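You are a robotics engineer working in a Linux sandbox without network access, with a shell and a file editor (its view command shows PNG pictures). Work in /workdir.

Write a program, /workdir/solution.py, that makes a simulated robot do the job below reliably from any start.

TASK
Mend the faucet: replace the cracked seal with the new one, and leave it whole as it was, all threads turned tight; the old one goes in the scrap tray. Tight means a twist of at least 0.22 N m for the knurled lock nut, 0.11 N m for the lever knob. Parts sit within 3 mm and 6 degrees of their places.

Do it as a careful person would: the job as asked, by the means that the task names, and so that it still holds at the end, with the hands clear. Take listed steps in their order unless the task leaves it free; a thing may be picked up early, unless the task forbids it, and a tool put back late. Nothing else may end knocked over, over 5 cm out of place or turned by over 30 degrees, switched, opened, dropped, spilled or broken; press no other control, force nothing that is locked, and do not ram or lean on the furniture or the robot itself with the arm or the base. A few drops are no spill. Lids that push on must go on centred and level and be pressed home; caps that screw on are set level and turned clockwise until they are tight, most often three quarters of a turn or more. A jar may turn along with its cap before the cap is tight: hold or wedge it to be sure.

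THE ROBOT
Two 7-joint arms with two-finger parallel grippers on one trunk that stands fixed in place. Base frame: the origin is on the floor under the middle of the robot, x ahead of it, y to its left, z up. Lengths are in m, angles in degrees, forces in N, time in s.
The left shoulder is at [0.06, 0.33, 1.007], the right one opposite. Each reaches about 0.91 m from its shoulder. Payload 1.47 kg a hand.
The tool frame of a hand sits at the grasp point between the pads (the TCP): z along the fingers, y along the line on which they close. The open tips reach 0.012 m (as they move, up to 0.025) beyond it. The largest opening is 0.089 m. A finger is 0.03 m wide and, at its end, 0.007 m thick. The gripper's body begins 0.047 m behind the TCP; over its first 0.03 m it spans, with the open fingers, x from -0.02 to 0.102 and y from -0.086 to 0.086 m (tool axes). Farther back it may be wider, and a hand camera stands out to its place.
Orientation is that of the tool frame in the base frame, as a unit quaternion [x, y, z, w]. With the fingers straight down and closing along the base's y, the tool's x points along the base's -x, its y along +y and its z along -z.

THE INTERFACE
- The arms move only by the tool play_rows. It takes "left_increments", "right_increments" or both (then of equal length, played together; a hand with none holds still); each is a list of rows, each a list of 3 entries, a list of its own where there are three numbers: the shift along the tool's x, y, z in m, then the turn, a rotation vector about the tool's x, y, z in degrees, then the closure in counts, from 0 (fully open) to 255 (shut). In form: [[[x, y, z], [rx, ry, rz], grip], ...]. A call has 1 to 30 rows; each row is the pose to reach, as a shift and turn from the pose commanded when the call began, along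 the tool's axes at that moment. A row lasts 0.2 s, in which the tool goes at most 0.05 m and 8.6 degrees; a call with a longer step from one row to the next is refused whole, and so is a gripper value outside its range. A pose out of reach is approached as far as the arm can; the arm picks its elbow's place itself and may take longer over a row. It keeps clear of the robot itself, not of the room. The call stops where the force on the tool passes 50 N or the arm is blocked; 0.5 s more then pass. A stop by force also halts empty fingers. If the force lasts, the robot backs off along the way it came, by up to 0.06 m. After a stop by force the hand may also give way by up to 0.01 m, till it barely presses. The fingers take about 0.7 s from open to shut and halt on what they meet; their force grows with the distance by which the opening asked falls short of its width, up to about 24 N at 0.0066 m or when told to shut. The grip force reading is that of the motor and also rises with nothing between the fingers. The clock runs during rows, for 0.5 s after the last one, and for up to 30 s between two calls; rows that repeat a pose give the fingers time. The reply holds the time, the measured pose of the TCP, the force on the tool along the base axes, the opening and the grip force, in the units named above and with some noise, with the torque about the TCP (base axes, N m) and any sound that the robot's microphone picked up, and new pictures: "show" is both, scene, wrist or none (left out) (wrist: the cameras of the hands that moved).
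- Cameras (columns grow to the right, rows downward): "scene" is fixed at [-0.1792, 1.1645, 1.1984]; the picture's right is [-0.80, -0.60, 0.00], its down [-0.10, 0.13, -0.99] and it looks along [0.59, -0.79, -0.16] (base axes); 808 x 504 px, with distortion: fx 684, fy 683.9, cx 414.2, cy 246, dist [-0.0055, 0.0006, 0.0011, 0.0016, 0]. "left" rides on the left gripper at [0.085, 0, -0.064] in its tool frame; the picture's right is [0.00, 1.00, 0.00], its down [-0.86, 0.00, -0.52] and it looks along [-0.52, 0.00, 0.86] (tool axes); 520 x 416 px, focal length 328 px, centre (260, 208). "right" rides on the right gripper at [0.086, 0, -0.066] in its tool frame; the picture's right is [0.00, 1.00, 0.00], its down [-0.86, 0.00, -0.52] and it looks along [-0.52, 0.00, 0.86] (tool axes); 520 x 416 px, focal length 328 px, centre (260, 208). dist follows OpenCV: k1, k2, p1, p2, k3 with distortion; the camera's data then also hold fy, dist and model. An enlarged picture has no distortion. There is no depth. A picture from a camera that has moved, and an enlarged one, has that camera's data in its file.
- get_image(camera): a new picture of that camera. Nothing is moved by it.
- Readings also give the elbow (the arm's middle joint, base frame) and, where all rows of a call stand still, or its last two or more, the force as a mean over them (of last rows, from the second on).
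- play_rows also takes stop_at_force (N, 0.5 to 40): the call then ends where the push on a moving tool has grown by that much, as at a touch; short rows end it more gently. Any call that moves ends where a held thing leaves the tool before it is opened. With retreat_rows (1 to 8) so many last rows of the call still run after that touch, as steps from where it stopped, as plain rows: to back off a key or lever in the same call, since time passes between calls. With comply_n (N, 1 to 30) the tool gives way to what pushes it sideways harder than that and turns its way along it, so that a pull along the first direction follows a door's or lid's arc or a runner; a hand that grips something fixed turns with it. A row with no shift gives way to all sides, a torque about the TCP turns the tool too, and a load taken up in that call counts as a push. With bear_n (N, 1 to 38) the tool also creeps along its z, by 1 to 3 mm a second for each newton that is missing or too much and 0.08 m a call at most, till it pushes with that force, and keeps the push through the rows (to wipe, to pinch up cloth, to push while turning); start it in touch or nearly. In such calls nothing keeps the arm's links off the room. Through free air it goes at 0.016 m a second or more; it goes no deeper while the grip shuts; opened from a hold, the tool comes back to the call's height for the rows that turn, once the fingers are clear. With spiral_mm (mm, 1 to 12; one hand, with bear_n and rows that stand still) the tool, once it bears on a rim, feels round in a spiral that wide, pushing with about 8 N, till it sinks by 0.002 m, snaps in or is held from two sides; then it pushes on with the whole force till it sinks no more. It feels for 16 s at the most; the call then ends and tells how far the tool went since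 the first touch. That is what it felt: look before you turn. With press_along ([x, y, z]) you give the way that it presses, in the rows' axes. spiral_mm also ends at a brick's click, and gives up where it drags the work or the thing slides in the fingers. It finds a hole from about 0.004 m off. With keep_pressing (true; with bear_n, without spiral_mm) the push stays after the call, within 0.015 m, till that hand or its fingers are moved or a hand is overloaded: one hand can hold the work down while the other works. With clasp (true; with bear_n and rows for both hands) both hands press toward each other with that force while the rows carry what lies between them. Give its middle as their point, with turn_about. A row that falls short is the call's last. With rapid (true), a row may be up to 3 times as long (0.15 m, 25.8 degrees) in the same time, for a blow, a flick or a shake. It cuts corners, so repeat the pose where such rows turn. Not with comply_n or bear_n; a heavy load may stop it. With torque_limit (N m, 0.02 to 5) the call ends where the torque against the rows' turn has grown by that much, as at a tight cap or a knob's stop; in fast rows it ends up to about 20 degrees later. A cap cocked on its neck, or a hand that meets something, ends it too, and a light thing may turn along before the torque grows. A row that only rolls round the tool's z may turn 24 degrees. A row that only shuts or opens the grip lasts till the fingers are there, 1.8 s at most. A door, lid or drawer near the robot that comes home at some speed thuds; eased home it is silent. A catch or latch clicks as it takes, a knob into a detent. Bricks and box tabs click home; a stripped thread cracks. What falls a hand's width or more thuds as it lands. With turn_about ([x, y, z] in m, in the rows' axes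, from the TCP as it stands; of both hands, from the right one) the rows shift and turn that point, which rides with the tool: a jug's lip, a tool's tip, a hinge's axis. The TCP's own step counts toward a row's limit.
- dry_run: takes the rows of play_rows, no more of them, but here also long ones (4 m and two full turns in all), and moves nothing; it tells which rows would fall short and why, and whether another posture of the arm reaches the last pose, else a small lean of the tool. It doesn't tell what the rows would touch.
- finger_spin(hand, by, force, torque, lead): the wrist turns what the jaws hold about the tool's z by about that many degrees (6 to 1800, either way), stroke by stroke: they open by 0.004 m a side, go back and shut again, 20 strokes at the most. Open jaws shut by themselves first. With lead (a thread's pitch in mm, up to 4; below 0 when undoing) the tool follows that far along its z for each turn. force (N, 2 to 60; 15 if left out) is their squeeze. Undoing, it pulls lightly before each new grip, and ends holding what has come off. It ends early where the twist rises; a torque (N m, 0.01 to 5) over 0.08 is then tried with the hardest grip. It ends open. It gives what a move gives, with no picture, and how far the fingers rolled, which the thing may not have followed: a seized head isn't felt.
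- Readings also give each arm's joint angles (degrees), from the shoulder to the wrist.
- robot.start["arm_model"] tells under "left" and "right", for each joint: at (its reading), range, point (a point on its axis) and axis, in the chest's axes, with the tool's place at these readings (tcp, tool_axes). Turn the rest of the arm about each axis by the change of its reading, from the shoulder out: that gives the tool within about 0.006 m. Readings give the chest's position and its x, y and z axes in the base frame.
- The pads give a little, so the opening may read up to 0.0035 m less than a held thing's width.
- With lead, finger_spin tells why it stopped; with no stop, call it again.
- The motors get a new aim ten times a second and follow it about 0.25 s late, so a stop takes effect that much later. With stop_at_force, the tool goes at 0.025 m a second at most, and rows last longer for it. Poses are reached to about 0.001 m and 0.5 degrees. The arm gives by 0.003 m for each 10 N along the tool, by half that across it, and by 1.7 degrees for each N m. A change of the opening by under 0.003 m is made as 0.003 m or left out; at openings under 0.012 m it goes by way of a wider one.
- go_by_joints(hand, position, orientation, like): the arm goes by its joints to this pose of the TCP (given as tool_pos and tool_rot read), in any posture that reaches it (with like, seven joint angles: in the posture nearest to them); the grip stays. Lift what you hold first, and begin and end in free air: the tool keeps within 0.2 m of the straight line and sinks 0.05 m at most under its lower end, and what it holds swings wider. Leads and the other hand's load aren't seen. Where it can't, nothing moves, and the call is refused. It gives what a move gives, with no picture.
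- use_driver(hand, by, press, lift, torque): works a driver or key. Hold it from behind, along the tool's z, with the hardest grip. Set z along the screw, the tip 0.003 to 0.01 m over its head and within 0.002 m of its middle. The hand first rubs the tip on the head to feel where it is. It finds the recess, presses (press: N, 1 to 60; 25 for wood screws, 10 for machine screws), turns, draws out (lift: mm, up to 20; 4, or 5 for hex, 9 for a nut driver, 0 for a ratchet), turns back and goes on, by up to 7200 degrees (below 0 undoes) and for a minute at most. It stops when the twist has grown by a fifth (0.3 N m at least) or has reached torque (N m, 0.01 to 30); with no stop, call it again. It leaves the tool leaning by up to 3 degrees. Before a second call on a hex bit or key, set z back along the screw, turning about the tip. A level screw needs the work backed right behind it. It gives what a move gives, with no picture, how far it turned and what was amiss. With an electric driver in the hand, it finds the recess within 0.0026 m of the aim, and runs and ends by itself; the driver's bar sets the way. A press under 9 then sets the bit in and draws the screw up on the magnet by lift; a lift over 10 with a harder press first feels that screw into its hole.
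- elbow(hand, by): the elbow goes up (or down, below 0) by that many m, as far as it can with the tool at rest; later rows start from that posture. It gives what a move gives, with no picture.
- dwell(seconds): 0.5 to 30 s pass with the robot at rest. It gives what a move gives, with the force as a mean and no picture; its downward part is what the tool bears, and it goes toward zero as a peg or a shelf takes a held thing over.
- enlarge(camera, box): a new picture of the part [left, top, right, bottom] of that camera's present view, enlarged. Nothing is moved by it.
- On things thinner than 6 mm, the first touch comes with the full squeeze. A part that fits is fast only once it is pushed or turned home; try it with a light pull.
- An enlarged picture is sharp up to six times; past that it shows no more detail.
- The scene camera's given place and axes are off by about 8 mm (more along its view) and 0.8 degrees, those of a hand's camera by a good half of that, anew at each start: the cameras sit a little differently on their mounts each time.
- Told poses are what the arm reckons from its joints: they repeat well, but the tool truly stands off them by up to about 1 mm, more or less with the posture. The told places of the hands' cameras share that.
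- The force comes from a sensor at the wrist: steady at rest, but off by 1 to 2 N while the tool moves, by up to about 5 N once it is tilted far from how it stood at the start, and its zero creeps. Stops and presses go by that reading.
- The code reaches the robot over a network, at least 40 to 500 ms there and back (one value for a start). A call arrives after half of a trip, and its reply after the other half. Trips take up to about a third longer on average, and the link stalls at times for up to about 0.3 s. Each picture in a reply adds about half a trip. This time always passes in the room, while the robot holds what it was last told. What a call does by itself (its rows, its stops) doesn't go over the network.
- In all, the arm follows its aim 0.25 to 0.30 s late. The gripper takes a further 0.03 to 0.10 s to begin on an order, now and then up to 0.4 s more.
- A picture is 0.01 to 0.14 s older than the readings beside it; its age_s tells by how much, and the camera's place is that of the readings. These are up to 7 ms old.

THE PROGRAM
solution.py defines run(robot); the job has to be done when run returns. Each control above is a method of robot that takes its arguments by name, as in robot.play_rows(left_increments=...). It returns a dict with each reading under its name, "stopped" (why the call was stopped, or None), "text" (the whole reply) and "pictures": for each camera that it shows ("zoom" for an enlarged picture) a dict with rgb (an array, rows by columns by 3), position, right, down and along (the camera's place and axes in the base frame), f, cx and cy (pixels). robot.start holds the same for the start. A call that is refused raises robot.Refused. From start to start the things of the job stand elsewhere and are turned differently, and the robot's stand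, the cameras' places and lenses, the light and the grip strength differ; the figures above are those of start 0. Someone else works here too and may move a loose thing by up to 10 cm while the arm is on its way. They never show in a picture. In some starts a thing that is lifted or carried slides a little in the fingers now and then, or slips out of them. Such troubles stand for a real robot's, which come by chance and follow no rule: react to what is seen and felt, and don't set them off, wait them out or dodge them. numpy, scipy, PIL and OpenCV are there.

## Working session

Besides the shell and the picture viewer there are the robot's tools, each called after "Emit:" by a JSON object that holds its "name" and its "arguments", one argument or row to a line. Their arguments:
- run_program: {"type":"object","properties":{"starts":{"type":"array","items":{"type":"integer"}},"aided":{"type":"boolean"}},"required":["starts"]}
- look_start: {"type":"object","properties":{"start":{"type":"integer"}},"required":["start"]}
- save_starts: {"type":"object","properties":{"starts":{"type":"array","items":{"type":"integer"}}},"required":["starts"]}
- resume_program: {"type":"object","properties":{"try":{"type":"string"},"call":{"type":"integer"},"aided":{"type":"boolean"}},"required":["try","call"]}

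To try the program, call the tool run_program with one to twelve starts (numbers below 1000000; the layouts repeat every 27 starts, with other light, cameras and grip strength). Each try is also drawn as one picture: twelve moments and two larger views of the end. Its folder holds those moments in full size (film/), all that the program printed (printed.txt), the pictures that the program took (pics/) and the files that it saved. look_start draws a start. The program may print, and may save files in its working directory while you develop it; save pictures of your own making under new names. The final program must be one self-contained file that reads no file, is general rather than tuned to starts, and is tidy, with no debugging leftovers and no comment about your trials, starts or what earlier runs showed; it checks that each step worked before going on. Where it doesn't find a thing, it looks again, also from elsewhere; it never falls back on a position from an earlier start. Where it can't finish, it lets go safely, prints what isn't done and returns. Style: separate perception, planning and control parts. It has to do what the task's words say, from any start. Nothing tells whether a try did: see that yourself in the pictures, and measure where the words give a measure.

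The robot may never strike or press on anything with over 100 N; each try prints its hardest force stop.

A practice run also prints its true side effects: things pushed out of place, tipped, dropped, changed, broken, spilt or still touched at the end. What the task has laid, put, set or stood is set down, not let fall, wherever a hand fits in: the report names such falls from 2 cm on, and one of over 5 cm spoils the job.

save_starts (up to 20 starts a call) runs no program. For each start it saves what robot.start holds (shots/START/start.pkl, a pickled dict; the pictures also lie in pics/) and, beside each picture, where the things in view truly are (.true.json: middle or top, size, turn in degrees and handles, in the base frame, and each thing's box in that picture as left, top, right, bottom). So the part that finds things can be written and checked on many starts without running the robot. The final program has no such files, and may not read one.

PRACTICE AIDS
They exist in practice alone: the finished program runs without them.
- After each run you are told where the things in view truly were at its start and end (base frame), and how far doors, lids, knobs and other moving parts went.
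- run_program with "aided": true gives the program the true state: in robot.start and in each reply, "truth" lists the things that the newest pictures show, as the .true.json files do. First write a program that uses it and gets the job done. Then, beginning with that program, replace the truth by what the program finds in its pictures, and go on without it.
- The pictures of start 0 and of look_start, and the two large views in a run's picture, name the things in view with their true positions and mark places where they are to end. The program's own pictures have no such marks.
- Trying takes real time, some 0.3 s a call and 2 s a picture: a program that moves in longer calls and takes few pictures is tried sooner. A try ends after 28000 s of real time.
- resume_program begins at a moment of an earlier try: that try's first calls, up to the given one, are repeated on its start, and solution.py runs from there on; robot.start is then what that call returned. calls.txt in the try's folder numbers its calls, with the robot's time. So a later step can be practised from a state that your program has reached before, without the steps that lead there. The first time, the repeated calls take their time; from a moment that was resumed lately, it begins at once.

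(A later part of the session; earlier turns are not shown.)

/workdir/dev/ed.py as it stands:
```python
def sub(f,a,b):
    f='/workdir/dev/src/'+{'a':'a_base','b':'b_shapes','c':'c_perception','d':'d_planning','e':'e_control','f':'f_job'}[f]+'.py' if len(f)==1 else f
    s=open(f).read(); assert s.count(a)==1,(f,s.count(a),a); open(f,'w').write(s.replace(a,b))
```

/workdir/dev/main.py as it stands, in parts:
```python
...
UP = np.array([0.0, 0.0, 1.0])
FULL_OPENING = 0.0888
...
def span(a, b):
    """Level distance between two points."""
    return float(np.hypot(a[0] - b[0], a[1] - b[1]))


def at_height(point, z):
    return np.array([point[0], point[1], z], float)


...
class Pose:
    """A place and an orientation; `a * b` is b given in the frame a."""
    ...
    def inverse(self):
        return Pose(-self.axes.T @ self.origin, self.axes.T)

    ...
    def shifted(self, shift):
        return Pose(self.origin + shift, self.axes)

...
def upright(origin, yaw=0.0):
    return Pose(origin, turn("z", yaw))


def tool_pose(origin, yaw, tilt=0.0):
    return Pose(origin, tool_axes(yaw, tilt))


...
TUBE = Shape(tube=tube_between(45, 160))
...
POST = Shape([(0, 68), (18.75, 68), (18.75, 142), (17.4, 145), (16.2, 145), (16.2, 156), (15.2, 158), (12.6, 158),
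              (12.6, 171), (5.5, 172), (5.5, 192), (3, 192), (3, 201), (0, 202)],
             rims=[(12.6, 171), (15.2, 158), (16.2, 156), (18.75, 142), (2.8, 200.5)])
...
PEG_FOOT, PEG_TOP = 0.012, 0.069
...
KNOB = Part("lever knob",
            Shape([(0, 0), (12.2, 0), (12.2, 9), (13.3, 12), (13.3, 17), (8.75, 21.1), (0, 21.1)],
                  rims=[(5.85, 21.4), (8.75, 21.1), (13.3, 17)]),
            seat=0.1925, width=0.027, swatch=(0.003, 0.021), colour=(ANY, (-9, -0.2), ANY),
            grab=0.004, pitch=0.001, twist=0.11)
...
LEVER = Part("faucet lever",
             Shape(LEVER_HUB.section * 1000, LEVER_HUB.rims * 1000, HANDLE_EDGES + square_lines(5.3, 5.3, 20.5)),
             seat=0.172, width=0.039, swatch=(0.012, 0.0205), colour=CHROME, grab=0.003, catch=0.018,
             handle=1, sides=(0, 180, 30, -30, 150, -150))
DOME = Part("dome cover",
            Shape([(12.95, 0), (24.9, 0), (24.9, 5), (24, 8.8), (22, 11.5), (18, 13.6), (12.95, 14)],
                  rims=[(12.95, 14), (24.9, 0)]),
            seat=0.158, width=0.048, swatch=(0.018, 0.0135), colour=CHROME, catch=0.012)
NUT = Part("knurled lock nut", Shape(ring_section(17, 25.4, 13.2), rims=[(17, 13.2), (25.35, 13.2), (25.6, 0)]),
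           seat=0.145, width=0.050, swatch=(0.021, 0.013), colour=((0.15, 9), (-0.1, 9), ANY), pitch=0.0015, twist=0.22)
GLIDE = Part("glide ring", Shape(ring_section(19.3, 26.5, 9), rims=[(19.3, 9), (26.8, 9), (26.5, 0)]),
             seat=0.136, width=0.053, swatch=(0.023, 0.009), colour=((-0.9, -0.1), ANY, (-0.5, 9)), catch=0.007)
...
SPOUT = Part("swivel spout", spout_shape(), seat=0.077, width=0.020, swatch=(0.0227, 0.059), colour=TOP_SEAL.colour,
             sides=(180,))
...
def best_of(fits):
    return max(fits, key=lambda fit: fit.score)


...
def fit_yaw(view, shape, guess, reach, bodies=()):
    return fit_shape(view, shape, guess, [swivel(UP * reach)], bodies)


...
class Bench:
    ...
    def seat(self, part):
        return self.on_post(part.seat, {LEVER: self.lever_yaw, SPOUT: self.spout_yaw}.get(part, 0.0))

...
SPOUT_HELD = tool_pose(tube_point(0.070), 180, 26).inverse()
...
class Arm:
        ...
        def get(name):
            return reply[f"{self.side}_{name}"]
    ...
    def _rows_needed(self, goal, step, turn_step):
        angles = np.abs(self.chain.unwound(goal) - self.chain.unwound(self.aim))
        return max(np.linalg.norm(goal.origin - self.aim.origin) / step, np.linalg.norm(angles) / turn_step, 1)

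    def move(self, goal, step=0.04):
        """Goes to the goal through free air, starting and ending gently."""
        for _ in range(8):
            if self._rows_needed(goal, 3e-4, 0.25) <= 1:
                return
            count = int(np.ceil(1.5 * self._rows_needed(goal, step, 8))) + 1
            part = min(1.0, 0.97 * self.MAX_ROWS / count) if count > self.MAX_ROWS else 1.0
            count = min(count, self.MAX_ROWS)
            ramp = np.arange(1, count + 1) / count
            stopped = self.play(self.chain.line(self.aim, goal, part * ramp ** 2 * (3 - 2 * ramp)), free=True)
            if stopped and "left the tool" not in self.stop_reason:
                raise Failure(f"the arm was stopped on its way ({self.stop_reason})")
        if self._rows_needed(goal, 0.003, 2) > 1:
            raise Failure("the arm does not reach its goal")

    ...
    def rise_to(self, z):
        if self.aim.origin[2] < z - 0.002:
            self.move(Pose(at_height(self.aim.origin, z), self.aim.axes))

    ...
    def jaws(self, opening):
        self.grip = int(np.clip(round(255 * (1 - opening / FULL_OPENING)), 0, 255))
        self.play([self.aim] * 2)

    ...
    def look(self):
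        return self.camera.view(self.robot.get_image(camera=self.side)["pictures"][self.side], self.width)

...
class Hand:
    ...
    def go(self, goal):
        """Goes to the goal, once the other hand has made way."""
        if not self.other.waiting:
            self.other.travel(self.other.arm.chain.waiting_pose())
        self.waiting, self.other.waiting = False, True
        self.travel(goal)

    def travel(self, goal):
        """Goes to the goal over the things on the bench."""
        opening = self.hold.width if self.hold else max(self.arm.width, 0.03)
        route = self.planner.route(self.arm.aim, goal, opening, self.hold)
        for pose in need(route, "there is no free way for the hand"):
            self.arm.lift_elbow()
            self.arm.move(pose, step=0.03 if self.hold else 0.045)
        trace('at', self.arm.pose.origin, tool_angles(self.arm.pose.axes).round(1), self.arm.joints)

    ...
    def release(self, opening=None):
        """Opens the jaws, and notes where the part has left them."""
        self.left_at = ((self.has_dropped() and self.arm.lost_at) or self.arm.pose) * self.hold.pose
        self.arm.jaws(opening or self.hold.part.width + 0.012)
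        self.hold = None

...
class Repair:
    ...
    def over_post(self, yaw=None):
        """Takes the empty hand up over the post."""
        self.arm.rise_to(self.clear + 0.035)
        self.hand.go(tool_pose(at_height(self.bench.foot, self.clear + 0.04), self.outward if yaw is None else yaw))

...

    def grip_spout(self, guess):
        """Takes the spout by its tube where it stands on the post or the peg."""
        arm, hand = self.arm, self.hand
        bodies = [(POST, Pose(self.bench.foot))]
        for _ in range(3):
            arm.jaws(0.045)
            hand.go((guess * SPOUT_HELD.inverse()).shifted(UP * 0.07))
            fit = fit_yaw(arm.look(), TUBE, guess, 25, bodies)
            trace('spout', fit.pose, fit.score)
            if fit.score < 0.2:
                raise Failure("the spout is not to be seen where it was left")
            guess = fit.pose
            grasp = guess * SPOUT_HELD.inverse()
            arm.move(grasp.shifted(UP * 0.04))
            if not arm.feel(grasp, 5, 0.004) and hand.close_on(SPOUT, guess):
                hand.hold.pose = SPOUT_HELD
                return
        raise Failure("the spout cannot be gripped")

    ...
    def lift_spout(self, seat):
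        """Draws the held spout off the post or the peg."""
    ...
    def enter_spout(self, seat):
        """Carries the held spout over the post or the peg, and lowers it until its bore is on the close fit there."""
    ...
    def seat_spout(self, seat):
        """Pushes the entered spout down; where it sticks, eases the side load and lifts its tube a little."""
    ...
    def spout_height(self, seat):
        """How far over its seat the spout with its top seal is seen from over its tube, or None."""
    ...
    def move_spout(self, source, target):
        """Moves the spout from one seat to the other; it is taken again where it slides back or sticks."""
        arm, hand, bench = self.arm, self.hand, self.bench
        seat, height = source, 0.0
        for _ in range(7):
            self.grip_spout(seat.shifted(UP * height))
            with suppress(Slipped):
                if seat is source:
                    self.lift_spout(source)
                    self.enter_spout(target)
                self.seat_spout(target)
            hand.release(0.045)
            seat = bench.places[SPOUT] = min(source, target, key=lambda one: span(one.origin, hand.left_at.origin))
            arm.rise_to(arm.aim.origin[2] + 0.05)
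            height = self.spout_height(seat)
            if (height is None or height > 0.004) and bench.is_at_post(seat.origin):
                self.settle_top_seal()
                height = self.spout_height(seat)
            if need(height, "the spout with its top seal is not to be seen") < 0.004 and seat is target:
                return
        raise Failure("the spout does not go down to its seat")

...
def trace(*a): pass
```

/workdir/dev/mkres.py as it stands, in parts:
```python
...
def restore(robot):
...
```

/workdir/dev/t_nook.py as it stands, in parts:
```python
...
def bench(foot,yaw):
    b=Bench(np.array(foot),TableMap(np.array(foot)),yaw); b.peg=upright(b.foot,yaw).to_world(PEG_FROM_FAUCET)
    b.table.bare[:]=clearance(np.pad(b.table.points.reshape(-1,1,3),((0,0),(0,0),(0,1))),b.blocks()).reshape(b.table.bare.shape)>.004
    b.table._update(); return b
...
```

```bash
cd /workdir/dev; cat src/b_shapes.py; cat mkres.py; cat build.py; cat summ.sh
```

```text
# =============================================================================
# Shapes of the things
# =============================================================================

class Shape:
    """A body of revolution about z, given in mm by its section, with the edges that a picture shows of it.

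    `section` runs anticlockwise in (radius, height); `rims` are circles and `lines` straight edges;
    `tube` is (one end, other end, radius) of a round rod that is fixed to it; `stretch` makes it oval.
    """

    CELL = 0.0002

    def __init__(self, section=(), rims=(), lines=(), tube=None, stretch=(1, 1, 1)):
        self.stretch = np.array(stretch, float)
        self.section = np.array(section, float).reshape(-1, 2) / 1000
        self.rims = np.array(rims, float).reshape(-1, 2) / 1000
        self.lines = np.array(lines, float).reshape(-1, 2, 3) / 1000
        self.tube = tube and [np.array(value, float) / 1000 for value in tube]
        self.radius, self.height = np.vstack([self.section, self.rims, [[0, 0]]]).max(0)
        self.solid = np.zeros((int(self.height / self.CELL) + 3, int(self.radius / self.CELL) + 3), np.uint8)
        if len(self.section):
            cv2.fillPoly(self.solid, [np.round(self.section / self.CELL).astype(np.int32)], 1)
            self.solid = cv2.erode(self.solid, np.ones((3, 3), np.uint8))
            self.solid[0] = 0

    def contains(self, points):
        points = points / self.stretch
        rows = np.clip(points[..., 2] / self.CELL + 0.5, 0, self.solid.shape[0] - 1).astype(int)
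        columns = np.clip(np.hypot(points[..., 0], points[..., 1]) / self.CELL + 0.5, 0, self.solid.shape[1] - 1)
        return self.solid[rows, columns.astype(int)] > 0

    def edges(self, eye, spacing=0.002):
        """Points on the rims, lines and silhouette as seen from `eye`, and the edge's direction at each."""
        points, directions, lines = [], [], list(self.lines)
        for radius, height in self.rims:
            angles = np.linspace(0, 360, max(24, int(2 * np.pi * radius / spacing)), endpoint=False)
            points.append(radius * heading(angles) + UP * height)
            directions.append(heading(angles + 90))
        for low, high in zip(self.section, self.section[1:]):
            if high[1] - low[1] > 0.001:
                slope = (high[0] - low[0]) / (high[1] - low[1])
                cosine = (low[0] + slope * (eye[2] - low[1])) / max(np.hypot(eye[0], eye[1]), 1e-6)
                if abs(cosine) < 0.95:
                    for side in (-1, 1):
                        outward = heading(azimuth(eye) + side * np.degrees(np.arccos(cosine)))
                        lines.append([low[0] * outward + UP * low[1], high[0] * outward + UP * high[1]])
        if self.tube:
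            begin, end, radius = self.tube
            along = unit(end - begin)
            to_eye = (eye - begin) - along * ((eye - begin) @ along)
            cosine, facing = radius / np.linalg.norm(to_eye), unit(to_eye)
            for side in (-1, 1):
                offset = radius * (cosine * facing + side * np.sqrt(1 - cosine ** 2) * np.cross(along, facing))
                lines.append([begin + offset, end + offset])
        for begin, end in lines:
            count = max(1, int(np.linalg.norm(end - begin) / spacing))
            points.append(begin + (end - begin) * (np.arange(count)[:, None] + 0.5) / count)
            directions.append(np.tile(unit(end - begin), (count, 1)))
        return np.vstack(points) * self.stretch, unit(np.vstack(directions) * self.stretch)


class Turned:
    """A shape in another attitude. Its frame lies on the table, under the middle of its round body."""

    def __init__(self, shape, axes):
        levels = shape.edges(np.ones(3))[0] @ axes[2]
        self.shape, self.radius, self.height = shape, shape.radius, np.ptp(levels)
        self.frame = Pose(at_height(-axes[:, 2] * shape.height / 2, -levels.min()), axes)

    def contains(self, points):
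        return self.shape.contains(self.frame.to_local(points))

    def edges(self, eye):
        points, directions = self.shape.edges(self.frame.to_local(eye))
        return self.frame.to_world(points), directions @ self.frame.axes.T


def ring_section(inner, outer, height):
    return [(inner, 0), (outer, 0), (outer, height), (inner, height)]


def seal_shape(width=0.0515):
    """A seal, squeezed to that width along y."""
    rims = [(25.5, 1.4), (25.5, 7.6), (19.4, 7.6), (19.4, 1.4)]
    section = [(20.8, 0), (24.1, 0), *rims[:2], (24.1, 9), (20.8, 9), *rims[2:]]
    return Shape(section, rims, stretch=(1, min(1, width / 0.0515), 1))


def square_lines(half_x, half_y, height):
    corners = [(half_x, half_y), (-half_x, half_y), (-half_x, -half_y), (half_x, -half_y)]
    return [((*corners[i - 1], height), (*corners[i], height)) for i in range(4)]


def tube_point(distance):
    """The middle of the spout's tube at this distance from its hub's axis, in the spout's frame."""
    return np.array([distance, 0, 0.0235 + 0.404 * distance])


def tube_between(near, far):
    return 1000 * tube_point(near / 1000), 1000 * tube_point(far / 1000), 9.9


def spout_shape(lower_rims=1):
    """The spout with the top seal on its hub. The bore's lower rim, which tells its lean, can count more than once."""
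    rims = [(25.7, 57.6), (19.6, 57.6), (19.6, 50.5)] + [(19.6, 0)] * lower_rims
    return Shape(ring_section(19.5, 25.5, 57.6), rims, tube=tube_between(28, 160))


DOT = Shape(rims=[(5.85, 0)])
TUBE = Shape(tube=tube_between(45, 160))
HANDLE_EDGES = [((24, side * 7.8, 12), (80, side * 7.8, 20)) for side in (-1, 1)] + [((81.5, -7, 20), (81.5, 7, 20))]
HANDLE = Shape(lines=HANDLE_EDGES)
POST = Shape([(0, 68), (18.75, 68), (18.75, 142), (17.4, 145), (16.2, 145), (16.2, 156), (15.2, 158), (12.6, 158),
              (12.6, 171), (5.5, 172), (5.5, 192), (3, 192), (3, 201), (0, 202)],
             rims=[(12.6, 171), (15.2, 158), (16.2, 156), (18.75, 142), (2.8, 200.5)])
PEG = Shape([(0, 12), (19.1, 12), (19.1, 65.5), (16, 69), (0, 69)], rims=[(16, 69), (19.2, 65.5)],
            lines=square_lines(35, 35, 12))
FAUCET = Shape(lines=square_lines(75, 55, 55) + [np.add(edge, (0, 0, 172)) for edge in HANDLE_EDGES]
               + [np.add(edge, (-150, 95, 0)) for edge in square_lines(35, 35, 12)])
LOAD = Shape(ring_section(0, 34, 34))  # encloses any of the small parts
TRAY = Shape(lines=square_lines(55, 55, 28) + square_lines(51, 51, 28))

DOT_LEVEL = 0.2136
POST_TOP = 0.2025
SHOULDER = 0.145
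SLAB_TOP = 0.055
TRAY_FLOOR, TRAY_RIM = 0.003, 0.028
PEG_FOOT, PEG_TOP = 0.012, 0.069
PEG_FROM_FAUCET = np.array([-0.150, 0.095, 0.0])
ANY = (-9, 9)


@dataclass(frozen=True, eq=False)
class Part:
    """A part of the faucet. Its frame lies in the middle of its underside.

    `seat`: the height of that point over the table when the part is in place; `width`: what the jaws read on it;
    `swatch`: (radius, height) of a circle on it that shows its colour; `colour`: the ranges of its warmth,
    greenness and brightness there, relative to the table; `grab`: how far over its underside the fingertips end;
    `catch`: how far over its seat it meets the step of the post that guides it;
    `pitch` and `twist`: of its thread, and the twist that counts as tight; `handle`: which way along x it has one;
    `sides`: the hand's yaws from which it can be gripped, the plain one first (none: it is round);
    `hook`: how far over the peg the middle of a fallen part is swept to turn it over.
    """
    name: str
    shape: Shape
    seat: float
    width: float
    swatch: tuple
    colour: tuple
    grab: float = 0.0015
    catch: float = 0.0
    pitch: float = 0.0
    twist: float = 0.0
    rubber: bool = False
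    handle: int = 0
    sides: tuple = ()
    hook: float = 0.0


CHROME = ((-1.2, 0), ANY, ANY)
KNOB = Part("lever knob",
            Shape([(0, 0), (12.2, 0), (12.2, 9), (13.3, 12), (13.3, 17), (8.75, 21.1), (0, 21.1)],
                  rims=[(5.85, 21.4), (8.75, 21.1), (13.3, 17)]),
            seat=0.1925, width=0.027, swatch=(0.003, 0.021), colour=(ANY, (-9, -0.2), ANY),
            grab=0.004, pitch=0.001, twist=0.11)
LEVER_HUB = Shape([(0, 0), (19.7, 0), (19.9, 17), (16.9, 20.6), (0, 20.6)],
                  rims=[(16.9, 20.6), (19.9, 17), (19.7, 0)])
LEVER = Part("faucet lever",
             Shape(LEVER_HUB.section * 1000, LEVER_HUB.rims * 1000, HANDLE_EDGES + square_lines(5.3, 5.3, 20.5)),
             seat=0.172, width=0.039, swatch=(0.012, 0.0205), colour=CHROME, grab=0.003, catch=0.018,
             handle=1, sides=(0, 180, 30, -30, 150, -150))
DOME = Part("dome cover",
            Shape([(12.95, 0), (24.9, 0), (24.9, 5), (24, 8.8), (22, 11.5), (18, 13.6), (12.95, 14)],
                  rims=[(12.95, 14), (24.9, 0)]),
            seat=0.158, width=0.048, swatch=(0.018, 0.0135), colour=CHROME, catch=0.012)
NUT = Part("knurled lock nut", Shape(ring_section(17, 25.4, 13.2), rims=[(17, 13.2), (25.35, 13.2), (25.6, 0)]),
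           seat=0.145, width=0.050, swatch=(0.021, 0.013), colour=((0.15, 9), (-0.1, 9), ANY), pitch=0.0015, twist=0.22)
GLIDE = Part("glide ring", Shape(ring_section(19.3, 26.5, 9), rims=[(19.3, 9), (26.8, 9), (26.5, 0)]),
             seat=0.136, width=0.053, swatch=(0.023, 0.009), colour=((-0.9, -0.1), ANY, (-0.5, 9)), catch=0.007)
SEAL = dict(shape=seal_shape(), width=0.051, swatch=(0.0225, 0.009), grab=0.001, rubber=True)
TOP_SEAL = Part("blue top seal", seat=0.127, colour=((-9, -0.7), ANY, ANY), **SEAL)
OLD_SEAL = Part("cracked seal", seat=0.068, colour=((-0.25, 0.25), (-0.2, 0.1), ANY), **SEAL)
NEW_SEAL = Part("new seal", seat=0.068, colour=((-0.9, 0.2), ANY, (-9, -0.6)), **SEAL)
SPOUT = Part("swivel spout", spout_shape(), seat=0.077, width=0.020, swatch=(0.0227, 0.059), colour=TOP_SEAL.colour,
             sides=(180,))
FREE_SPOUT = spout_shape(lower_rims=2)


def fallen(part, axes, underside=Shape(), **changes):
    """The part as it lies in another attitude, with the further edges of its underside."""
    rims, lines = np.vstack([part.shape.rims, underside.rims]), np.vstack([part.shape.lines, underside.lines])
    shape = Turned(Shape(part.shape.section * 1000, rims * 1000, lines * 1000), axes)
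    return replace(part, name="fallen " + part.name, shape=shape, swatch=(part.swatch[0], shape.height - 0.002),
                   colour=CHROME if part is KNOB else part.colour, **changes)


OVER = turn("y", 180)
KNOB_UNDERSIDE = Shape(rims=[(12.2, 0), (12.2, 9), (13.3, 11.3)])
KNOB_FLANK = Shape(rims=KNOB_UNDERSIDE.rims * 1000,
                   lines=[[radius * heading(angle) + UP * height for radius, height in band]
                          for angle in range(0, 360, 12)
                          for band in (((12.2, 1), (12.2, 8)), ((13.3, 12), (13.3, 16.5)), ((13, 17.3), (9, 20.9)))])
FALLEN = {KNOB: [fallen(KNOB, OVER, KNOB_UNDERSIDE),
                 fallen(KNOB, turn("y", 83), KNOB_FLANK, grab=0.006, sides=(0, 180))],
          DOME: [fallen(DOME, OVER, Shape(rims=[(14.2, 0), (12.9, 1.6)]), hook=0.0075)],
          NUT: [fallen(NUT, OVER, Shape(rims=[(18.2, 0), (17, 1.4)]), hook=0.0075)],
          LEVER: [fallen(LEVER, OVER, Shape(lines=square_lines(5.3, 5.3, 0)), handle=-1, hook=0.035)]}

SOFT_GRIP = 0.038  # the opening that carries a seal without folding it


"""mkres.py run call: writes res_state.py (state of that run at the last step boundary <= call) for resume experiments"""
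import sys,pickle,base64,glob,zlib
d=glob.glob(f'/workdir/runs/{sys.argv[1]}')[0]; call=int(sys.argv[2]); S=pickle.load(open(d+'/log.pkl','rb'))
start=S['log'][0][2]
if 'arm_model' not in start: raise SystemExit('resumed run')
start={k:v for k,v in start.items() if k!='truth'}
k=max(k for k in S['extra'] if k<=call); state=pickle.loads(S['extra'][k])
grip=[l[1]['left_increments'][-1][2] for l in S['log'][:call+1] if 'left_increments' in l[1]][-1]
blob=base64.b64encode(zlib.compress(pickle.dumps((start,state,grip)))).decode()
open('res_state.py','w').write('''
def restore(robot):
    import pickle,base64,zlib,types
    start,d,grip=pickle.loads(zlib.decompress(base64.b64decode(%r)))
    for p in start['pictures'].values(): p['rgb']=np.zeros((416,520,3),np.uint8)
    arm=Arm(types.SimpleNamespace(start=start),d['side']); arm.robot=robot; arm.grip=grip
    arm.camera.mount=Pose(*d['mount']); arm.camera.wood=d['wood']
    arm.rest(); arm._resync()
    PARTS={p.name:p for p in (KNOB,LEVER,DOME,NUT,GLIDE,TOP_SEAL,OLD_SEAL,NEW_SEAL,SPOUT)}
    b=Bench(d['foot'],TableMap(d['foot']),*d['yaws'],d['peg'],d['tray'] and Pose(*d['tray']),{PARTS[k]:Pose(*v) for k,v in d['places'].items()})
    b.table.bare=d['bare']; b.table._update()
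    idle=Arm(types.SimpleNamespace(start=start),"right"); idle.robot=robot; idle.camera.wood=d["wood"]; idle.rest(); idle._resync()
    repair=Repair(arm,idle,b); steps=repair.steps()
    return repair,steps[[s[0] for s in steps].index(d['step']):]
def play_steps(steps):
    for name,step,*arguments in steps:
        trace('=====',name); step(*arguments)
'''%blob)
print(d,'step',state['step'],'from call',k,'grip',grip)
"""build.py [final] [job file]: concatenates src/*.py into ../solution.py (with the dev harness unless 'final')."""
import sys,glob,re
final='final' in sys.argv
extra=[a for a in sys.argv[1:] if a.endswith('.py')]
txt=''.join(open(f).read() for f in sorted(glob.glob('/workdir/dev/src/*.py')))
open('/workdir/dev/main.py','w').write(txt+'\n\ndef trace(*a): pass\n')
if final:
    txt='\n'.join(l for l in txt.split('\n') if not l.lstrip().startswith('trace(')).rstrip('\n')+'\n'
else:
    txt+='\n'+''.join(open(f).read() for f in extra)+open('/workdir/dev/harness.py').read()
open('/workdir/solution.py','w').write(txt)
compile(txt,'solution.py','exec'); print('lines',txt.count('\n'))
cd /workdir/runs
for d in $1_*; do echo "== $d $(wc -l < $d/calls.txt) $(grep -E '\] yaws' $d/trace.txt | cut -d' ' -f6) $(head -1 $d/printed.txt | cut -c1-90)"; grep -E "^.{0,14}(dropped|swept|spout yaw|enter spout|forms)|SOUND" $d/trace.txt | sed 's/  */ /g' | awk '/spout yaw/{printf "yaw %s; ", $5; next} /enter spout/{printf "e%.0f ", $5*1000; next} /forms/{printf "f:%s ", $5; next} /SOUND/{printf "THUD "; next} {printf "\n  %s\n", substr($0,1,90)}' ; echo; done
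```

```bash
cd /workdir/runs; ls 057_start44 057_start44/film; ls 057_start44/pics | tail -8; tail -42 057_start44/calls.txt | cut -c1-200; cat 057_start44/printed.txt; tail -22 057_start70/calls.txt | cut -c1-260
```

```text
057_start44:
calls.txt
film
film.png
pics
printed.txt
solution.py

057_start44/film:
00_0s.png
01_45s.png
02_85s.png
03_121s.png
04_172s.png
05_244s.png
06_302s.png
07_418s.png
08_580s.png
09_716s.png
10_837s.png
11_939s.png
525_zoom.json
525_zoom.png
528_left.json
528_left.png
534_left.json
534_left.png
541_left.json
541_left.png
453 868.2 s play_rows
454 869.5 s dwell
455 871.2 s play_rows
456 872.4 s play_rows
457 874.1 s play_rows
458 875.3 s play_rows
459 878.0 s play_rows
460 879.2 s play_rows
461 881.7 s play_rows
462 883.0 s play_rows
463 884.7 s play_rows
464 886.0 s play_rows
465 887.8 s play_rows
466 889.0 s play_rows
467 890.4 s play_rows
468 891.9 s play_rows
469 893.3 s play_rows
470 895.0 s play_rows
471 895.3 s enlarge
472 896.9 s play_rows
473 898.3 s play_rows
474 898.6 s get_image
475 900.6 s play_rows
476 903.7 s play_rows
477 905.3 s play_rows
478 907.0 s play_rows
479 908.6 s play_rows
480 909.0 s get_image
481 910.6 s play_rows
482 913.5 s play_rows
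483 915.2 s play_rows
484 916.8 s play_rows
485 918.5 s play_rows
486 919.9 s play_rows
487 920.2 s get_image
488 922.1 s play_rows
489 924.9 s play_rows
490 926.5 s play_rows
491 928.0 s play_rows
492 936.3 s play_rows
493 937.5 s play_rows
494 939.3 s play_rows
Stopped: the spout cannot be gripped. Not done: set the spout and its top seal on the peg; put the cracked seal in the scrap tray; fit the new seal; put back the spout and its top seal; put back the glide ring; put back the knurled lock nut; put back the dome cover; put back the faucet lever; put back the lever knob; take the hand clear.
162 351.1 s play_rows
163 354.6 s play_rows
164 354.9 s get_image
165 356.0 s enlarge
166 360.6 s play_rows
167 363.3 s play_rows
168 364.9 s play_rows
169 367.0 s play_rows
170 367.4 s enlarge
171 371.4 s play_rows
172 373.1 s play_rows
173 374.2 s play_rows
174 375.3 s play_rows
175 376.5 s play_rows
176 377.8 s play_rows
177 378.9 s play_rows
178 380.2 s play_rows
179 381.4 s play_rows
180 383.0 s play_rows
181 384.5 s play_rows
182 385.8 s play_rows
183 387.8 s play_rows
```

```bash
cd /workdir/dev; cat harness.py; grep -n "def fit_yaw" -A14 src/c_perception.py; grep -n "def best_of" -A5 src/c_perception.py; grep -n "def shows_tray" -A10 src/c_perception.py; grep -n "=====" ../runs/058_start44/trace.txt; cat ../runs/057_start44/pics/528_left.json
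```

```text
# ---------------- dev harness ----------------
import pickle as _pickle, traceback as _tb, time as _time
np.set_printoptions(precision=4,suppress=True,linewidth=200,legacy='1.25')
_S={'n':0,'t':0,'seen':{},'log':[],'extra':{}}
def _fmt(x):
    if isinstance(x,Pose): return f'<{x.origin.round(4)} yaw {x.yaw:.1f} lean {x.lean:.1f}>'
    if isinstance(x,(float,np.floating)): return f'{x:.4g}'
    return str(x)
_F=open('trace.txt','w',buffering=1)
def _p(*a): print(*a,file=_F)
def _save():
    b,a=_R[0].bench,_R[0].arm
    _S['extra'][_S['n']]=_pickle.dumps(dict(step=_S['step'],side=a.side,grip=a.grip,mount=(a.camera.mount.origin,a.camera.mount.axes),wood=a.camera.wood,foot=b.foot,bare=b.table.bare,
        yaws=(b.yaw,b.lever_yaw,b.spout_yaw),peg=b.peg,tray=b.tray and (b.tray.origin,b.tray.axes),places={k.name:(v.origin,v.axes) for k,v in b.places.items()}))
    _pickle.dump(_S,open('log.pkl','wb'))
_R=[]; _steps=Repair.steps
def _st(s): _R[:]=[s]; return _steps(s)
Repair.steps=_st
def trace(*a):
    if a[0] is None: return
    if a[0]=='=====': _S['step']=a[1]; _save()
    _p(f"[{_S['n']} {_S['t']:.0f}s]",*[_fmt(x) for x in a])
class _Rec:
    def __init__(s,r): s._r=r; s.start=r.start; s.Refused=r.Refused; s._note('start',{},r.start)
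    def _note(s,name,k,r):
        _S['t']=r.get('t',_S['t'])
        _S['log'].append((name,k,{a:({c:{x:y for x,y in p.items() if x!='rgb'} for c,p in b.items()} if a=='pictures' else b) for a,b in r.items() if a!='text' or name=='finger_spin'}))
        for t in r.get('truth') or []:
            if t['name']=='scrap tray' and 'top' in t or not any(w in t['name'] for w in ('seal','spout','glide','dome','lever','nut','tray','leaflet')): continue
            v=np.array([*t.get('centre',t.get('top')),t.get('yaw',0)/1000*(t['name'] in('swivel spout','faucet lever')),t.get('tilt',0)/1000]); o=_S['seen'].get(t['name'])
            if r.get('pictures') and (o is None or np.abs(v-o).max()>.0005):
                _S['seen'][t['name']]=v; _p(f"      TRUE {t['name']} {v[:3]} yaw {t.get('yaw')} tilt {t.get('tilt')}")
        if r.get('stopped') and 'changed by as much' not in r['stopped'] and 'touch' not in r['stopped']: _p(f"      STOP[{_S['n']}] {r['stopped'][:150]}")
        if 'heard' in r.get('text',''): _p('      SOUND',[l for l in r['text'].split('\n') if 'heard' in l])
    def __getattr__(s,name):
        f=getattr(s._r,name)
        def call(**k):
            r=f(**k); _S['n']+=1; s._note(name,k,r); return r
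        return call
_run=run
def run(robot):
    t0=_time.time()
    try: _run(_Rec(robot))
    except Exception: print(_tb.format_exc()[-700:]); _p(_tb.format_exc())
    _pickle.dump(_S,open('log.pkl','wb')); print('calls',_S['n'],'pics',sum(bool(l[2].get('pictures')) for l in _S['log']),'sim',_S['t'],'real',round(_time.time()-t0),'cpu',round(_time.process_time()))
374:def fit_yaw(view, shape, guess, reach, bodies=()):
375-    return fit_shape(view, shape, guess, [swivel(UP * reach)], bodies)
376-
377-
378-def find_tray(view, table_z):
379-    """The tray's pose if the picture shows all of it, else None."""
380-    tint = tints(cv2.GaussianBlur(view.rgb, (0, 0), 1.0)) - view.wood
381-    red = ((tint[..., 1] < -0.22) & (tint[..., 0] > -0.1)).astype(np.uint8)
382-    red = cv2.morphologyEx(red, cv2.MORPH_OPEN, np.ones((3, 3), np.uint8))
383-    best = Fit(None, 0.2)
384-    for contour in cv2.findContours(red, cv2.RETR_EXTERNAL, cv2.CHAIN_APPROX_SIMPLE)[0]:
385-        corners = np.array([view.on_level(pixel, table_z + TRAY_RIM) for pixel in cv2.convexHull(contour)[:, 0]])
386-        (x, y), sides, yaw = cv2.minAreaRect((corners[:, :2] * 1000).astype(np.float32))
387-        if 80 < min(sides) and max(sides) < 150:
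388-            guess = upright([x / 1000, y / 1000, table_z], yaw)
189:def best_of(fits):
190-    return max(fits, key=lambda fit: fit.score)
191-
192-
193-def slide(vector):
194-    return np.r_[vector, 0, 0, 0]
395:def shows_tray(view, pose):
396-    """Whether the tray stands at that pose; the fingers may hide some of it."""
397-    return fit_shape(view, TRAY, pose, [*level_slides(0.005), swivel(UP * 3)]).score > 0.47
398-
399-
400-def fit_lying(view, part, guess, reach, possible=None):
401-    """Fits the part where it lies within `reach` of the guess; `possible` can rule out places."""
402-    def accept(pose):
403-        return (possible is None or possible(pose.origin)) and has_colour(view, part, pose)
404-
405-    if part.sides and part is not LEVER:
29:[38 76s] ===== take off the lever knob
62:[124 259s] ===== take off the faucet lever
71:[145 303s] ===== take off the dome cover
80:[167 346s] ===== take off the knurled lock nut
119:[263 552s] ===== take off the glide ring
128:[286 599s] ===== set the spout and its top seal on the peg
174:[352 716s] ===== put the cracked seal in the scrap tray
190:[393 802s] ===== fit the new seal
211:[454 924s] ===== put back the spout and its top seal
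238:[493 1000s] ===== put back the glide ring
272:[553 1106s] ===== put back the knurled lock nut
304:[624 1345s] ===== put back the dome cover
319:[655 1399s] ===== put back the faucet lever
348:[709 1503s] ===== put back the lever knob
372:[775 1724s] ===== take the hand clear
{"position": [0.7963, 0.4175, 1.0215], "right": [-0.3416, -0.9398, -0.0017], "down": [-0.9364, 0.3401, 0.0871], "along": [-0.0813, 0.0313, -0.9962], "f": 327.5, "cx": 260.0, "cy": 208.0, "age_s": 0.018}
```

View /workdir/runs/057_start44/pics/528_left.png

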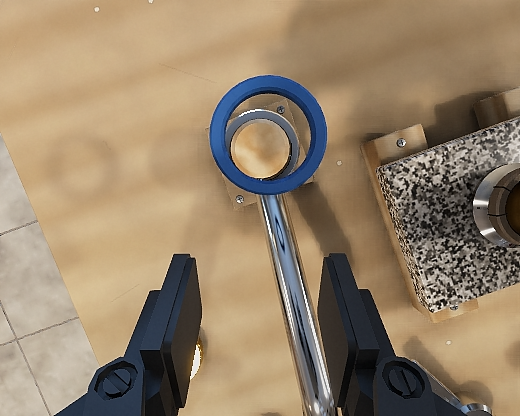

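```bash
cd /workdir/dev; cat > /tmp/e1.py <<'EOF'
from ed import sub
sub('e', '''    def move(self, goal, step=0.04):
        """Goes to the goal through free air, starting and ending gently."""''',
'''    def move(self, goal, step=0.04, slack=0.003):
        """Goes to the goal through free air, starting and ending gently; it may fall short by `slack`."""''')
sub('e', "        if self._rows_needed(goal, 0.003, 2) > 1:", "        if self._rows_needed(goal, slack, 700 * slack) > 1:")
sub('e', "            self.move(Pose(at_height(self.aim.origin, z), self.aim.axes))", "            self.move(Pose(at_height(self.aim.origin, z), self.aim.axes), slack=0.02)")
sub('f', "self.arm.move(pose, step=0.03 if self.hold else 0.045)", "self.arm.move(pose, step=0.03 if self.hold else 0.045, slack=0.02)")
sub('f', '''        self.arm.rise_to(self.clear + 0.035)
        self.hand.go(tool_pose(at_height''', '''        if span(self.arm.aim.origin, self.bench.foot) < 0.1:
            self.arm.rise_to(self.clear + 0.035)
        self.hand.go(tool_pose(at_height''')
sub('f', '''    def grip_spout(self, guess):
        """Takes the spout by its tube where it stands on the post or the peg."""
        arm, hand = self.arm, self.hand
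        bodies = [(POST, Pose(self.bench.foot))]
        for _ in range(3):
            arm.jaws(0.045)
            hand.go((guess * SPOUT_HELD.inverse()).shifted(UP * 0.07))
            fit = fit_yaw(arm.look(), TUBE, guess, 25, bodies)
''', '''    def grip_spout(self, seat, height):
        """Takes the spout by its tube, `height` over its seat or down on it. Returns at which height that is."""
        arm, hand, guess = self.arm, self.hand, seat.shifted(UP * height)
        bodies = [(POST, Pose(self.bench.foot))]
        for _ in range(3):
            arm.jaws(0.045)
            hand.go((guess * SPOUT_HELD.inverse()).shifted(UP * 0.07))
            view = arm.look()
            fit = best_of(fit_yaw(view, TUBE, pose, 25, bodies) for pose in [guess] + [seat] * (height > 0.025))
''')
sub('f', '''                hand.hold.pose = SPOUT_HELD
                return
''', '''                hand.hold.pose = SPOUT_HELD
                return guess.origin[2] - seat.origin[2]
''')
sub('f', '''        """Moves the spout from one seat to the other; it is taken again where it slides back or sticks."""''',
'''        """Moves the spout to the other seat, anew where it slides back, sticks or leaves its top seal behind."""''')
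sub('f', '''            self.grip_spout(seat.shifted(UP * height))
            with suppress(Slipped):
                if seat is source:
                    self.lift_spout(source)
''', '''            apart = self.grip_spout(seat, height) < height - 0.02
            with suppress(Slipped):
                if seat is source or apart:
                    self.lift_spout(seat)
''')
EOF
python3 /tmp/e1.py; sed -n 128,174p ../runs/058_start44/trace.txt | grep -v TRUE | cut -c1-170; grep -n "" ../runs/057_start44/calls.txt | sed -n 462,472p; ls ../runs/057_start44/pics | tail -14
```

```text
[286 599s] ===== set the spout and its top seal on the peg
[294 615s] at [0.7491 0.4349 0.8759] [-19.8  26.1  -0.2] [-14.   35.5   3.6  90.9  20.9  32.7 -46.8]
[295 615s] peg <[0.8158 0.4104 0.7418] yaw -89.8 lean 0.0> 0.6058
[301 626s] at [0.6969 0.3258 0.9403] [-69.8  26.2  -0.2] [-20.   30.3  16.1  85.9  20.2  60.1 -85.7]
[302 626s] spout <[0.7206 0.2608 0.8188] yaw 110.4 lean 0.0> 0.6589
[305 633s] grip swivel spout 0.0203 28.4 [-1.1 -1.   0.3]
[306 633s] held swivel spout [ 0.039  -0.0001  0.0766] change [ 1.3199 -0.1492  0.0077] [ 0.   0.2 -0. ] 0.634 world <[0.7198 0.2612 0.8185] yaw 110.4 lean 0.2>
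[308 640s] held swivel spout [ 0.0398 -0.0002  0.0766] change [-0.6637 -0.0864  0.3541] [ 0.   0.7 -0. ] 0.6208 world <[0.7211 0.2615 0.9611] yaw 110.4 lean 0.9>
[312 650s] at [0.751  0.4333 0.8839] [-19.6  25.2  -0.1] [-15.3  35.5   5.3  89.3  17.3  34.7 -43.7]
[313 650s] held swivel spout [ 0.04   -0.0002  0.0767] change [-0.191   0.0583  0.0239] [-0.   0.2  0. ] 0.5926 world <[0.8159 0.4103 0.8316] yaw 160.4 lean 0.3>
[316 655s] held swivel spout [ 0.04   -0.0002  0.0767] change [-0.0066 -0.0341 -0.0531] [ 0.  0. -0.] 0.6987 world <[0.8158 0.4105 0.8122] yaw 159.9 lean 0.7>
[318 660s] enter spout -0.003546 [0. 0. 0.] [-1.   0.6 -2.2]
[321 663s] held swivel spout [ 0.0401 -0.0002  0.0769] change [-0.2507  0.0158 -0.0705] [-0.   0.3 -0. ] 0.6898 world <[0.8151 0.4105 0.8127] yaw 159.9 lean 0.5>
[323 668s] enter spout -0.004408 [0.7 0.  0. ] [-0.6  0.3 -3. ]
[326 671s] held swivel spout [ 0.0403 -0.0003  0.0768] change [-0.1323 -0.0848  0.1167] [ 0.   0.1 -0. ] 0.6876 world <[0.8152 0.4113 0.8132] yaw 160.4 lean 0.5>
[328 676s] enter spout -0.002554 [-0.7  0.   0. ] [-1.   0.4 -2.7]
[332 680s] held swivel spout [ 0.0402 -0.0002  0.0768] change [ 0.1206  0.0512 -0.0322] [ 0.  -0.1  0. ] 0.6938 world <[0.8163 0.4101 0.8125] yaw 160.3 lean 0.5>
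[334 686s] enter spout -0.00414 [0.  0.7 0. ] [-0.9  1.  -3.4]
[337 689s] held swivel spout [ 0.0403 -0.0002  0.0768] change [-0.0429  0.0169  0.0555] [-0.  0. -0.] 0.6933 world <[0.816  0.4099 0.8127] yaw 160.3 lean 0.5>
[339 694s] enter spout -0.00339 [-0.  -0.7  0. ] [-1.   0.3 -2.7]
[342 696s] held swivel spout [ 0.0403 -0.0002  0.0768] change [-0.0215  0.0169  0.0278] [ 0.  0. -0.] 0.7024 world <[0.8164 0.4113 0.8126] yaw 160.3 lean 0.5>
[345 704s] enter spout -0.01154 [1.4 0.  0. ] [-0.4  0.6 -2.9]
[347 710s] seat spout -0.0001943 [-0.6  0.2  2.9]
[351 716s] at [0.7499 0.4343 0.8761] [-20.   26.    0.3] [-16.4  35.7   6.6  90.8  17.4  32.3 -44.8]
[352 716s] spout height [-0.2648 -0.1183  1.0123] 0.6243
[352 716s] ===== put the cracked seal in the scrap tray
462:462 883.0 s play_rows
463:463 884.7 s play_rows
464:464 886.0 s play_rows
465:465 887.8 s play_rows
466:466 889.0 s play_rows
467:467 890.4 s play_rows
468:468 891.9 s play_rows
469:469 893.3 s play_rows
470:470 895.0 s play_rows
471:471 895.3 s enlarge
472:472 896.9 s play_rows
478_left.json
478_left.png
500_zoom.json
500_zoom.png
503_left.json
503_left.png
525_zoom.json
525_zoom.png
528_left.json
528_left.png
534_left.json
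534_left.png
541_left.json
541_left.pngTraceback (most recent call last):
  File "/tmp/e1.py", line 1, in <module>
    from ed import sub
ModuleNotFoundError: No module named 'ed'
```

```bash
cd /workdir/dev; PYTHONPATH=. python3 /tmp/e1.py; python3 mkres.py 058_start44 290
cat > exp_float.py <<'EOF'
def run(robot):
    repair, steps = restore(robot)
    self = repair
    arm, hand, bench = self.arm, self.hand, self.bench
    arm.grip = int(255 * (1 - 0.045 / FULL_OPENING))
    for p in (KNOB, LEVER, DOME, NUT, GLIDE): trace('place', p.name, bench.places.get(p))
    bench.peg = np.array([0.8158, 0.4104, 0.7418])
    source, target = bench.seat(SPOUT), upright(bench.peg + UP * PEG_FOOT, 160.4)
    seat = bench.places[SPOUT] = target
    height = self.spout_height(seat)
    for _ in range(3):
        apart = self.grip_spout(seat, height) < height - 0.02
        trace('apart', apart, height)
        with suppress(Slipped):
            if seat is source or apart:
                self.lift_spout(seat)
                self.enter_spout(target)
            self.seat_spout(target)
        hand.release(0.045)
        arm.rise_to(arm.aim.origin[2] + 0.05)
        height = self.spout_height(seat)
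        if height is not None and height < 0.004: break
    print('height', height)
EOF
python3 build.py res_state.py exp_float.py
```

```text
/workdir/runs/058_start44 step set the spout and its top seal on the peg from call 286 grip 57
lines 2432
```

Emit:
{"name": "resume_program", "arguments": {
  "try": "057_start44",
  "call": 470,
  "aided": true
}}

```text
start 44: the program ran to its end; ended at 906 s after 9 calls; force stops 0; side effects: none; picture: runs/059_start44/film.png
truly, at the start (base frame, m): new seal middle [0.602, 0.139, 0.744], turned -26.0 degrees; swivel spout middle [0.691, 0.338, 0.868], turned -70.0 degrees; blue top seal middle [0.72, 0.26, 0.871], turned -90.0 degrees; glide ring middle [0.72, 0.26, 0.88], turned -90.0 degrees; dome cover middle [0.72, 0.26, 0.905], turned -90.0 degrees; faucet lever middle [0.72, 0.229, 0.923], turned -90.0 degrees; knurled lock nut middle [0.72, 0.26, 0.891], turned -90.0 degrees; lever knob middle [0.72, 0.26, 0.943], turned -90.0 degrees; cracked seal middle [0.72, 0.26, 0.812], turned -90.0 degrees; scrap tray top [0.695, -0.025, 0.743], turned -90.0 degrees
truly, at the end (base frame, m): swivel spout middle [0.732, 0.42, 0.801], turned -7.0 degrees; blue top seal middle [0.813, 0.407, 0.872], turned -41.0 degrees; glide ring middle [0.551, 0.029, 0.744], turned -113.0 degrees; faucet lever middle [0.564, 0.331, 0.751], turned 28.0 degrees; knurled lock nut middle [0.68, 0.541, 0.746], turned 19.0 degrees; cracked seal middle [0.72, 0.26, 0.812], turned -89.0 degrees
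Traceback (most recent call last):
  File "solution.py", line 2430, in run
    try: _run(_Rec(robot))
         ~~~~^^^^^^^^^^^^^
  File "solution.py", line 2375, in run
    apart = self.grip_spout(seat, height) < height - 0.02
            ~~~~~~~~~~~~~~~^^^^^^^^^^^^^^
  File "solution.py", line 1898, in grip_spout
    fit = best_of(fit_yaw(view, TUBE, pose, 25, bodies) for pose in [guess] + [seat] * (height > 0.025))
                                                                              ~~~~~~~^~~~~~~~~~~~~~~~~~
TypeError: can't multiply sequence by non-int of type 'numpy.bool'

calls 9 pics 2 sim 905.3 real 8 cpu 1
```

```bash
cd /workdir/dev; cat > /tmp/e2.py <<'EOF'
from ed import sub
sub('f', '''            view = arm.look()
            fit = best_of(fit_yaw(view, TUBE, pose, 25, bodies) for pose in [guess] + [seat] * (height > 0.025))
''', '''            view, guesses = arm.look(), (guess, seat) if height > 0.025 else (guess,)
            fit = best_of(fit_yaw(view, TUBE, pose, 25, bodies) for pose in guesses)
            trace('tube', [fit_yaw(view, TUBE, pose, 25, bodies).score for pose in guesses])
''')
EOF
PYTHONPATH=. python3 /tmp/e2.py; python3 build.py res_state.py exp_float.py
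```

```text
lines 2433
```

Emit:
{"name": "resume_program", "arguments": {
  "try": "057_start44",
  "call": 470,
  "aided": true
}}

```text
start 44: the program ran to its end; ended at 950 s after 34 calls; force stops 0; side effects: none; picture: runs/060_start44/film.png
truly, at the start (base frame, m): new seal middle [0.602, 0.139, 0.744], turned -26.0 degrees; swivel spout middle [0.691, 0.338, 0.868], turned -70.0 degrees; blue top seal middle [0.72, 0.26, 0.871], turned -90.0 degrees; glide ring middle [0.72, 0.26, 0.88], turned -90.0 degrees; dome cover middle [0.72, 0.26, 0.905], turned -90.0 degrees; faucet lever middle [0.72, 0.229, 0.923], turned -90.0 degrees; knurled lock nut middle [0.72, 0.26, 0.891], turned -90.0 degrees; lever knob middle [0.72, 0.26, 0.943], turned -90.0 degrees; cracked seal middle [0.72, 0.26, 0.812], turned -90.0 degrees; scrap tray top [0.695, -0.025, 0.743], turned -90.0 degrees
truly, at the end (base frame, m): swivel spout middle [0.735, 0.436, 0.802], turned -18.0 degrees; blue top seal middle [0.813, 0.408, 0.827], turned -54.0 degrees; glide ring middle [0.551, 0.029, 0.744], turned -113.0 degrees; faucet lever middle [0.564, 0.331, 0.751], turned 28.0 degrees; knurled lock nut middle [0.68, 0.541, 0.746], turned 19.0 degrees; cracked seal middle [0.72, 0.26, 0.812], turned -89.0 degrees
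height -0.005173091704429478
calls 34 pics 11 sim 949.6 real 71 cpu 6
```

```bash
cd /workdir/runs; cut -c1-190 060_start44/trace.txt | head -90
```

```text
[2 898s] place lever knob <[0.5529 0.252  0.7418] yaw -8.8 lean 0.0>
[2 898s] place faucet lever <[0.5364 0.3494 0.7418] yaw 16.9 lean 0.0>
[2 898s] place dome cover <[0.5675 0.4924 0.7418] yaw 17.8 lean 0.0>
[2 898s] place knurled lock nut <[0.6815 0.5414 0.7418] yaw 18.9 lean 0.0>
[2 898s] place glide ring <[0.5533 0.0295 0.7418] yaw -31.5 lean 0.0>
[4 900s] at [0.7497 0.4336 0.8825] [-19.8  26.1   0.2] [-17.3  35.2   7.8  90.7  16.4  32.8 -43.9]
      TRUE swivel spout [0.732 0.42  0.801] yaw -7.0 tilt 1
      TRUE blue top seal [0.813 0.407 0.872] yaw -41.0 tilt 2
      TRUE glide ring [0.551 0.029 0.744] yaw -113.0 tilt 0
      TRUE knurled lock nut [0.68  0.541 0.746] yaw 19.0 tilt 0
      TRUE lever knob [0.568 0.237 0.75 ] yaw 179.0 tilt 0
      TRUE cracked seal [0.72  0.26  0.812] yaw -89.0 tilt 0
[5 900s] spout height [ 0.0502  0.0171 47.3177] 0.4063
[7 904s] at [0.7498 0.4336 0.9234] [-19.8  26.1   0.2] [-17.1  32.2   7.2  88.7  15.5  37.8 -42.1]
      TRUE faucet lever [0.564 0.331 0.751] yaw 28.0 tilt 0
[8 904s] tube [0.5740528033567668, 0.7063439817767722]
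[8 904s] spout <[0.8158 0.4104 0.7538] yaw 173.3 lean 0.0> 0.7063
[11 911s] grip swivel spout 0.0203 27.9 [ 0.3  0.9 -0.2]
[11 911s] apart True 0.04732
      TRUE swivel spout [0.732 0.42  0.802] yaw -7.0 tilt 1
[12 911s] held swivel spout [0.032  0.     0.0808] change [ 5.872   0.     -6.8097] [-0.  -5.5  0. ] 0.2664 world <[0.8098 0.4111 0.7475] yaw 173.4 lean 5.3>
[13 911s] held swivel spout [ 0.0359 -0.0001  0.085 ] change [ 0.4607 -0.0924 -8.8825] [-0.  -0.1 -0. ] 0.2894 world <[0.8152 0.4105 0.7454] yaw 173.4 lean 0.2>
      TRUE swivel spout [0.732 0.42  0.883] yaw -7.0 tilt 1
      TRUE blue top seal [0.812 0.407 0.888] yaw -41.0 tilt 1
[15 918s] held swivel spout [0.038  0.0005 0.084 ] change [-1.4195  0.5773  1.828 ] [ 0.   2.7 -0. ] 0.3476 world <[0.817  0.4097 0.8286] yaw 173.3 lean 2.7>
[16 918s] held swivel spout [ 0.03   -0.0003  0.0839] change [ 5.7815 -0.2224 -1.5912] [-0.  -3.7 -0. ] 0.3826 world <[0.8099 0.4113 0.8252] yaw 173.3 lean 3.7>
[18 923s] at [0.752  0.4329 0.8887] [-19.6  29.8  -0.2] [-20.1  34.2  11.1  93.3  19.2  28.8 -46.8]
      TRUE swivel spout [0.739 0.437 0.884] yaw -20.0 tilt 4
      TRUE blue top seal [0.814 0.407 0.894] yaw -54.0 tilt 4
[19 923s] held swivel spout [0.038  0.0004 0.084 ] change [-7.0264  0.6763  3.8699] [0.  6.5 0. ] 0.3304 world <[0.8223 0.4074 0.8347] yaw 160.4 lean 6.5>
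[20 923s] held swivel spout [0.0382 0.0003 0.0837] change [-7.0022  0.6397  4.2202] [0.  6.5 0. ] 0.3992 world <[0.8222 0.4074 0.835 ] yaw 160.4 lean 6.5>
      TRUE swivel spout [0.739 0.437 0.872] yaw -20.0 tilt 3
      TRUE blue top seal [0.814 0.407 0.872] yaw -54.0 tilt 3
[23 929s] held swivel spout [0.0377 0.0006 0.084 ] change [ 0.2967  0.2266 -0.4541] [ 0.  -0.4  0. ] 0.4123 world <[0.816  0.4098 0.8121] yaw 160.3 lean 0.9>
[24 929s] held swivel spout [0.0394 0.0005 0.0849] change [-1.5934  0.2064 -0.5588] [0.  1.6 0. ] 0.4679 world <[0.8178 0.4092 0.8119] yaw 160.3 lean 1.1>
[26 936s] enter spout -0.01238 [0. 0. 0.] [ 1.1  0.  -2.8]
[28 942s] seat spout -0.002631 [-5.2  1.1  1.5]
[33 950s] at [0.75   0.4342 0.8755] [-19.5  25.9  -0. ] [-18.1  35.9   8.7  90.8  15.5  32.2 -43.2]
      TRUE swivel spout [0.735 0.436 0.802] yaw -18.0 tilt 1
      TRUE blue top seal [0.813 0.408 0.827] yaw -54.0 tilt 2
[34 950s] spout height [-0.8663 -0.2307 -5.1731] 0.5006
```

```bash
cd /workdir/runs; ls 060_start44/pics; cd /workdir/dev; python3 - <<'EOF'
from PIL import Image
import glob
fs=sorted(glob.glob('/workdir/runs/060_start44/pics/*zoom.png'))
ims=[Image.open(f).convert('RGB').resize((400,400)) for f in [fs[1],fs[3],fs[5],fs[-3],fs[-2],fs[-1]]]
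W=Image.new('RGB',(1200,800))
for i,im in enumerate(ims): W.paste(im,(400*(i%3),400*(i//3)))
W.save('/tmp/m.png')
EOF
```

```text
531_zoom.json
531_zoom.png
534_left.json
534_left.png
538_zoom.json
538_zoom.png
539_zoom.json
539_zoom.png
541_zoom.json
541_zoom.png
542_zoom.json
542_zoom.png
545_zoom.json
545_zoom.png
546_zoom.json
546_zoom.png
549_zoom.json
549_zoom.png
550_zoom.json
550_zoom.png
561_zoom.json
561_zoom.png
```

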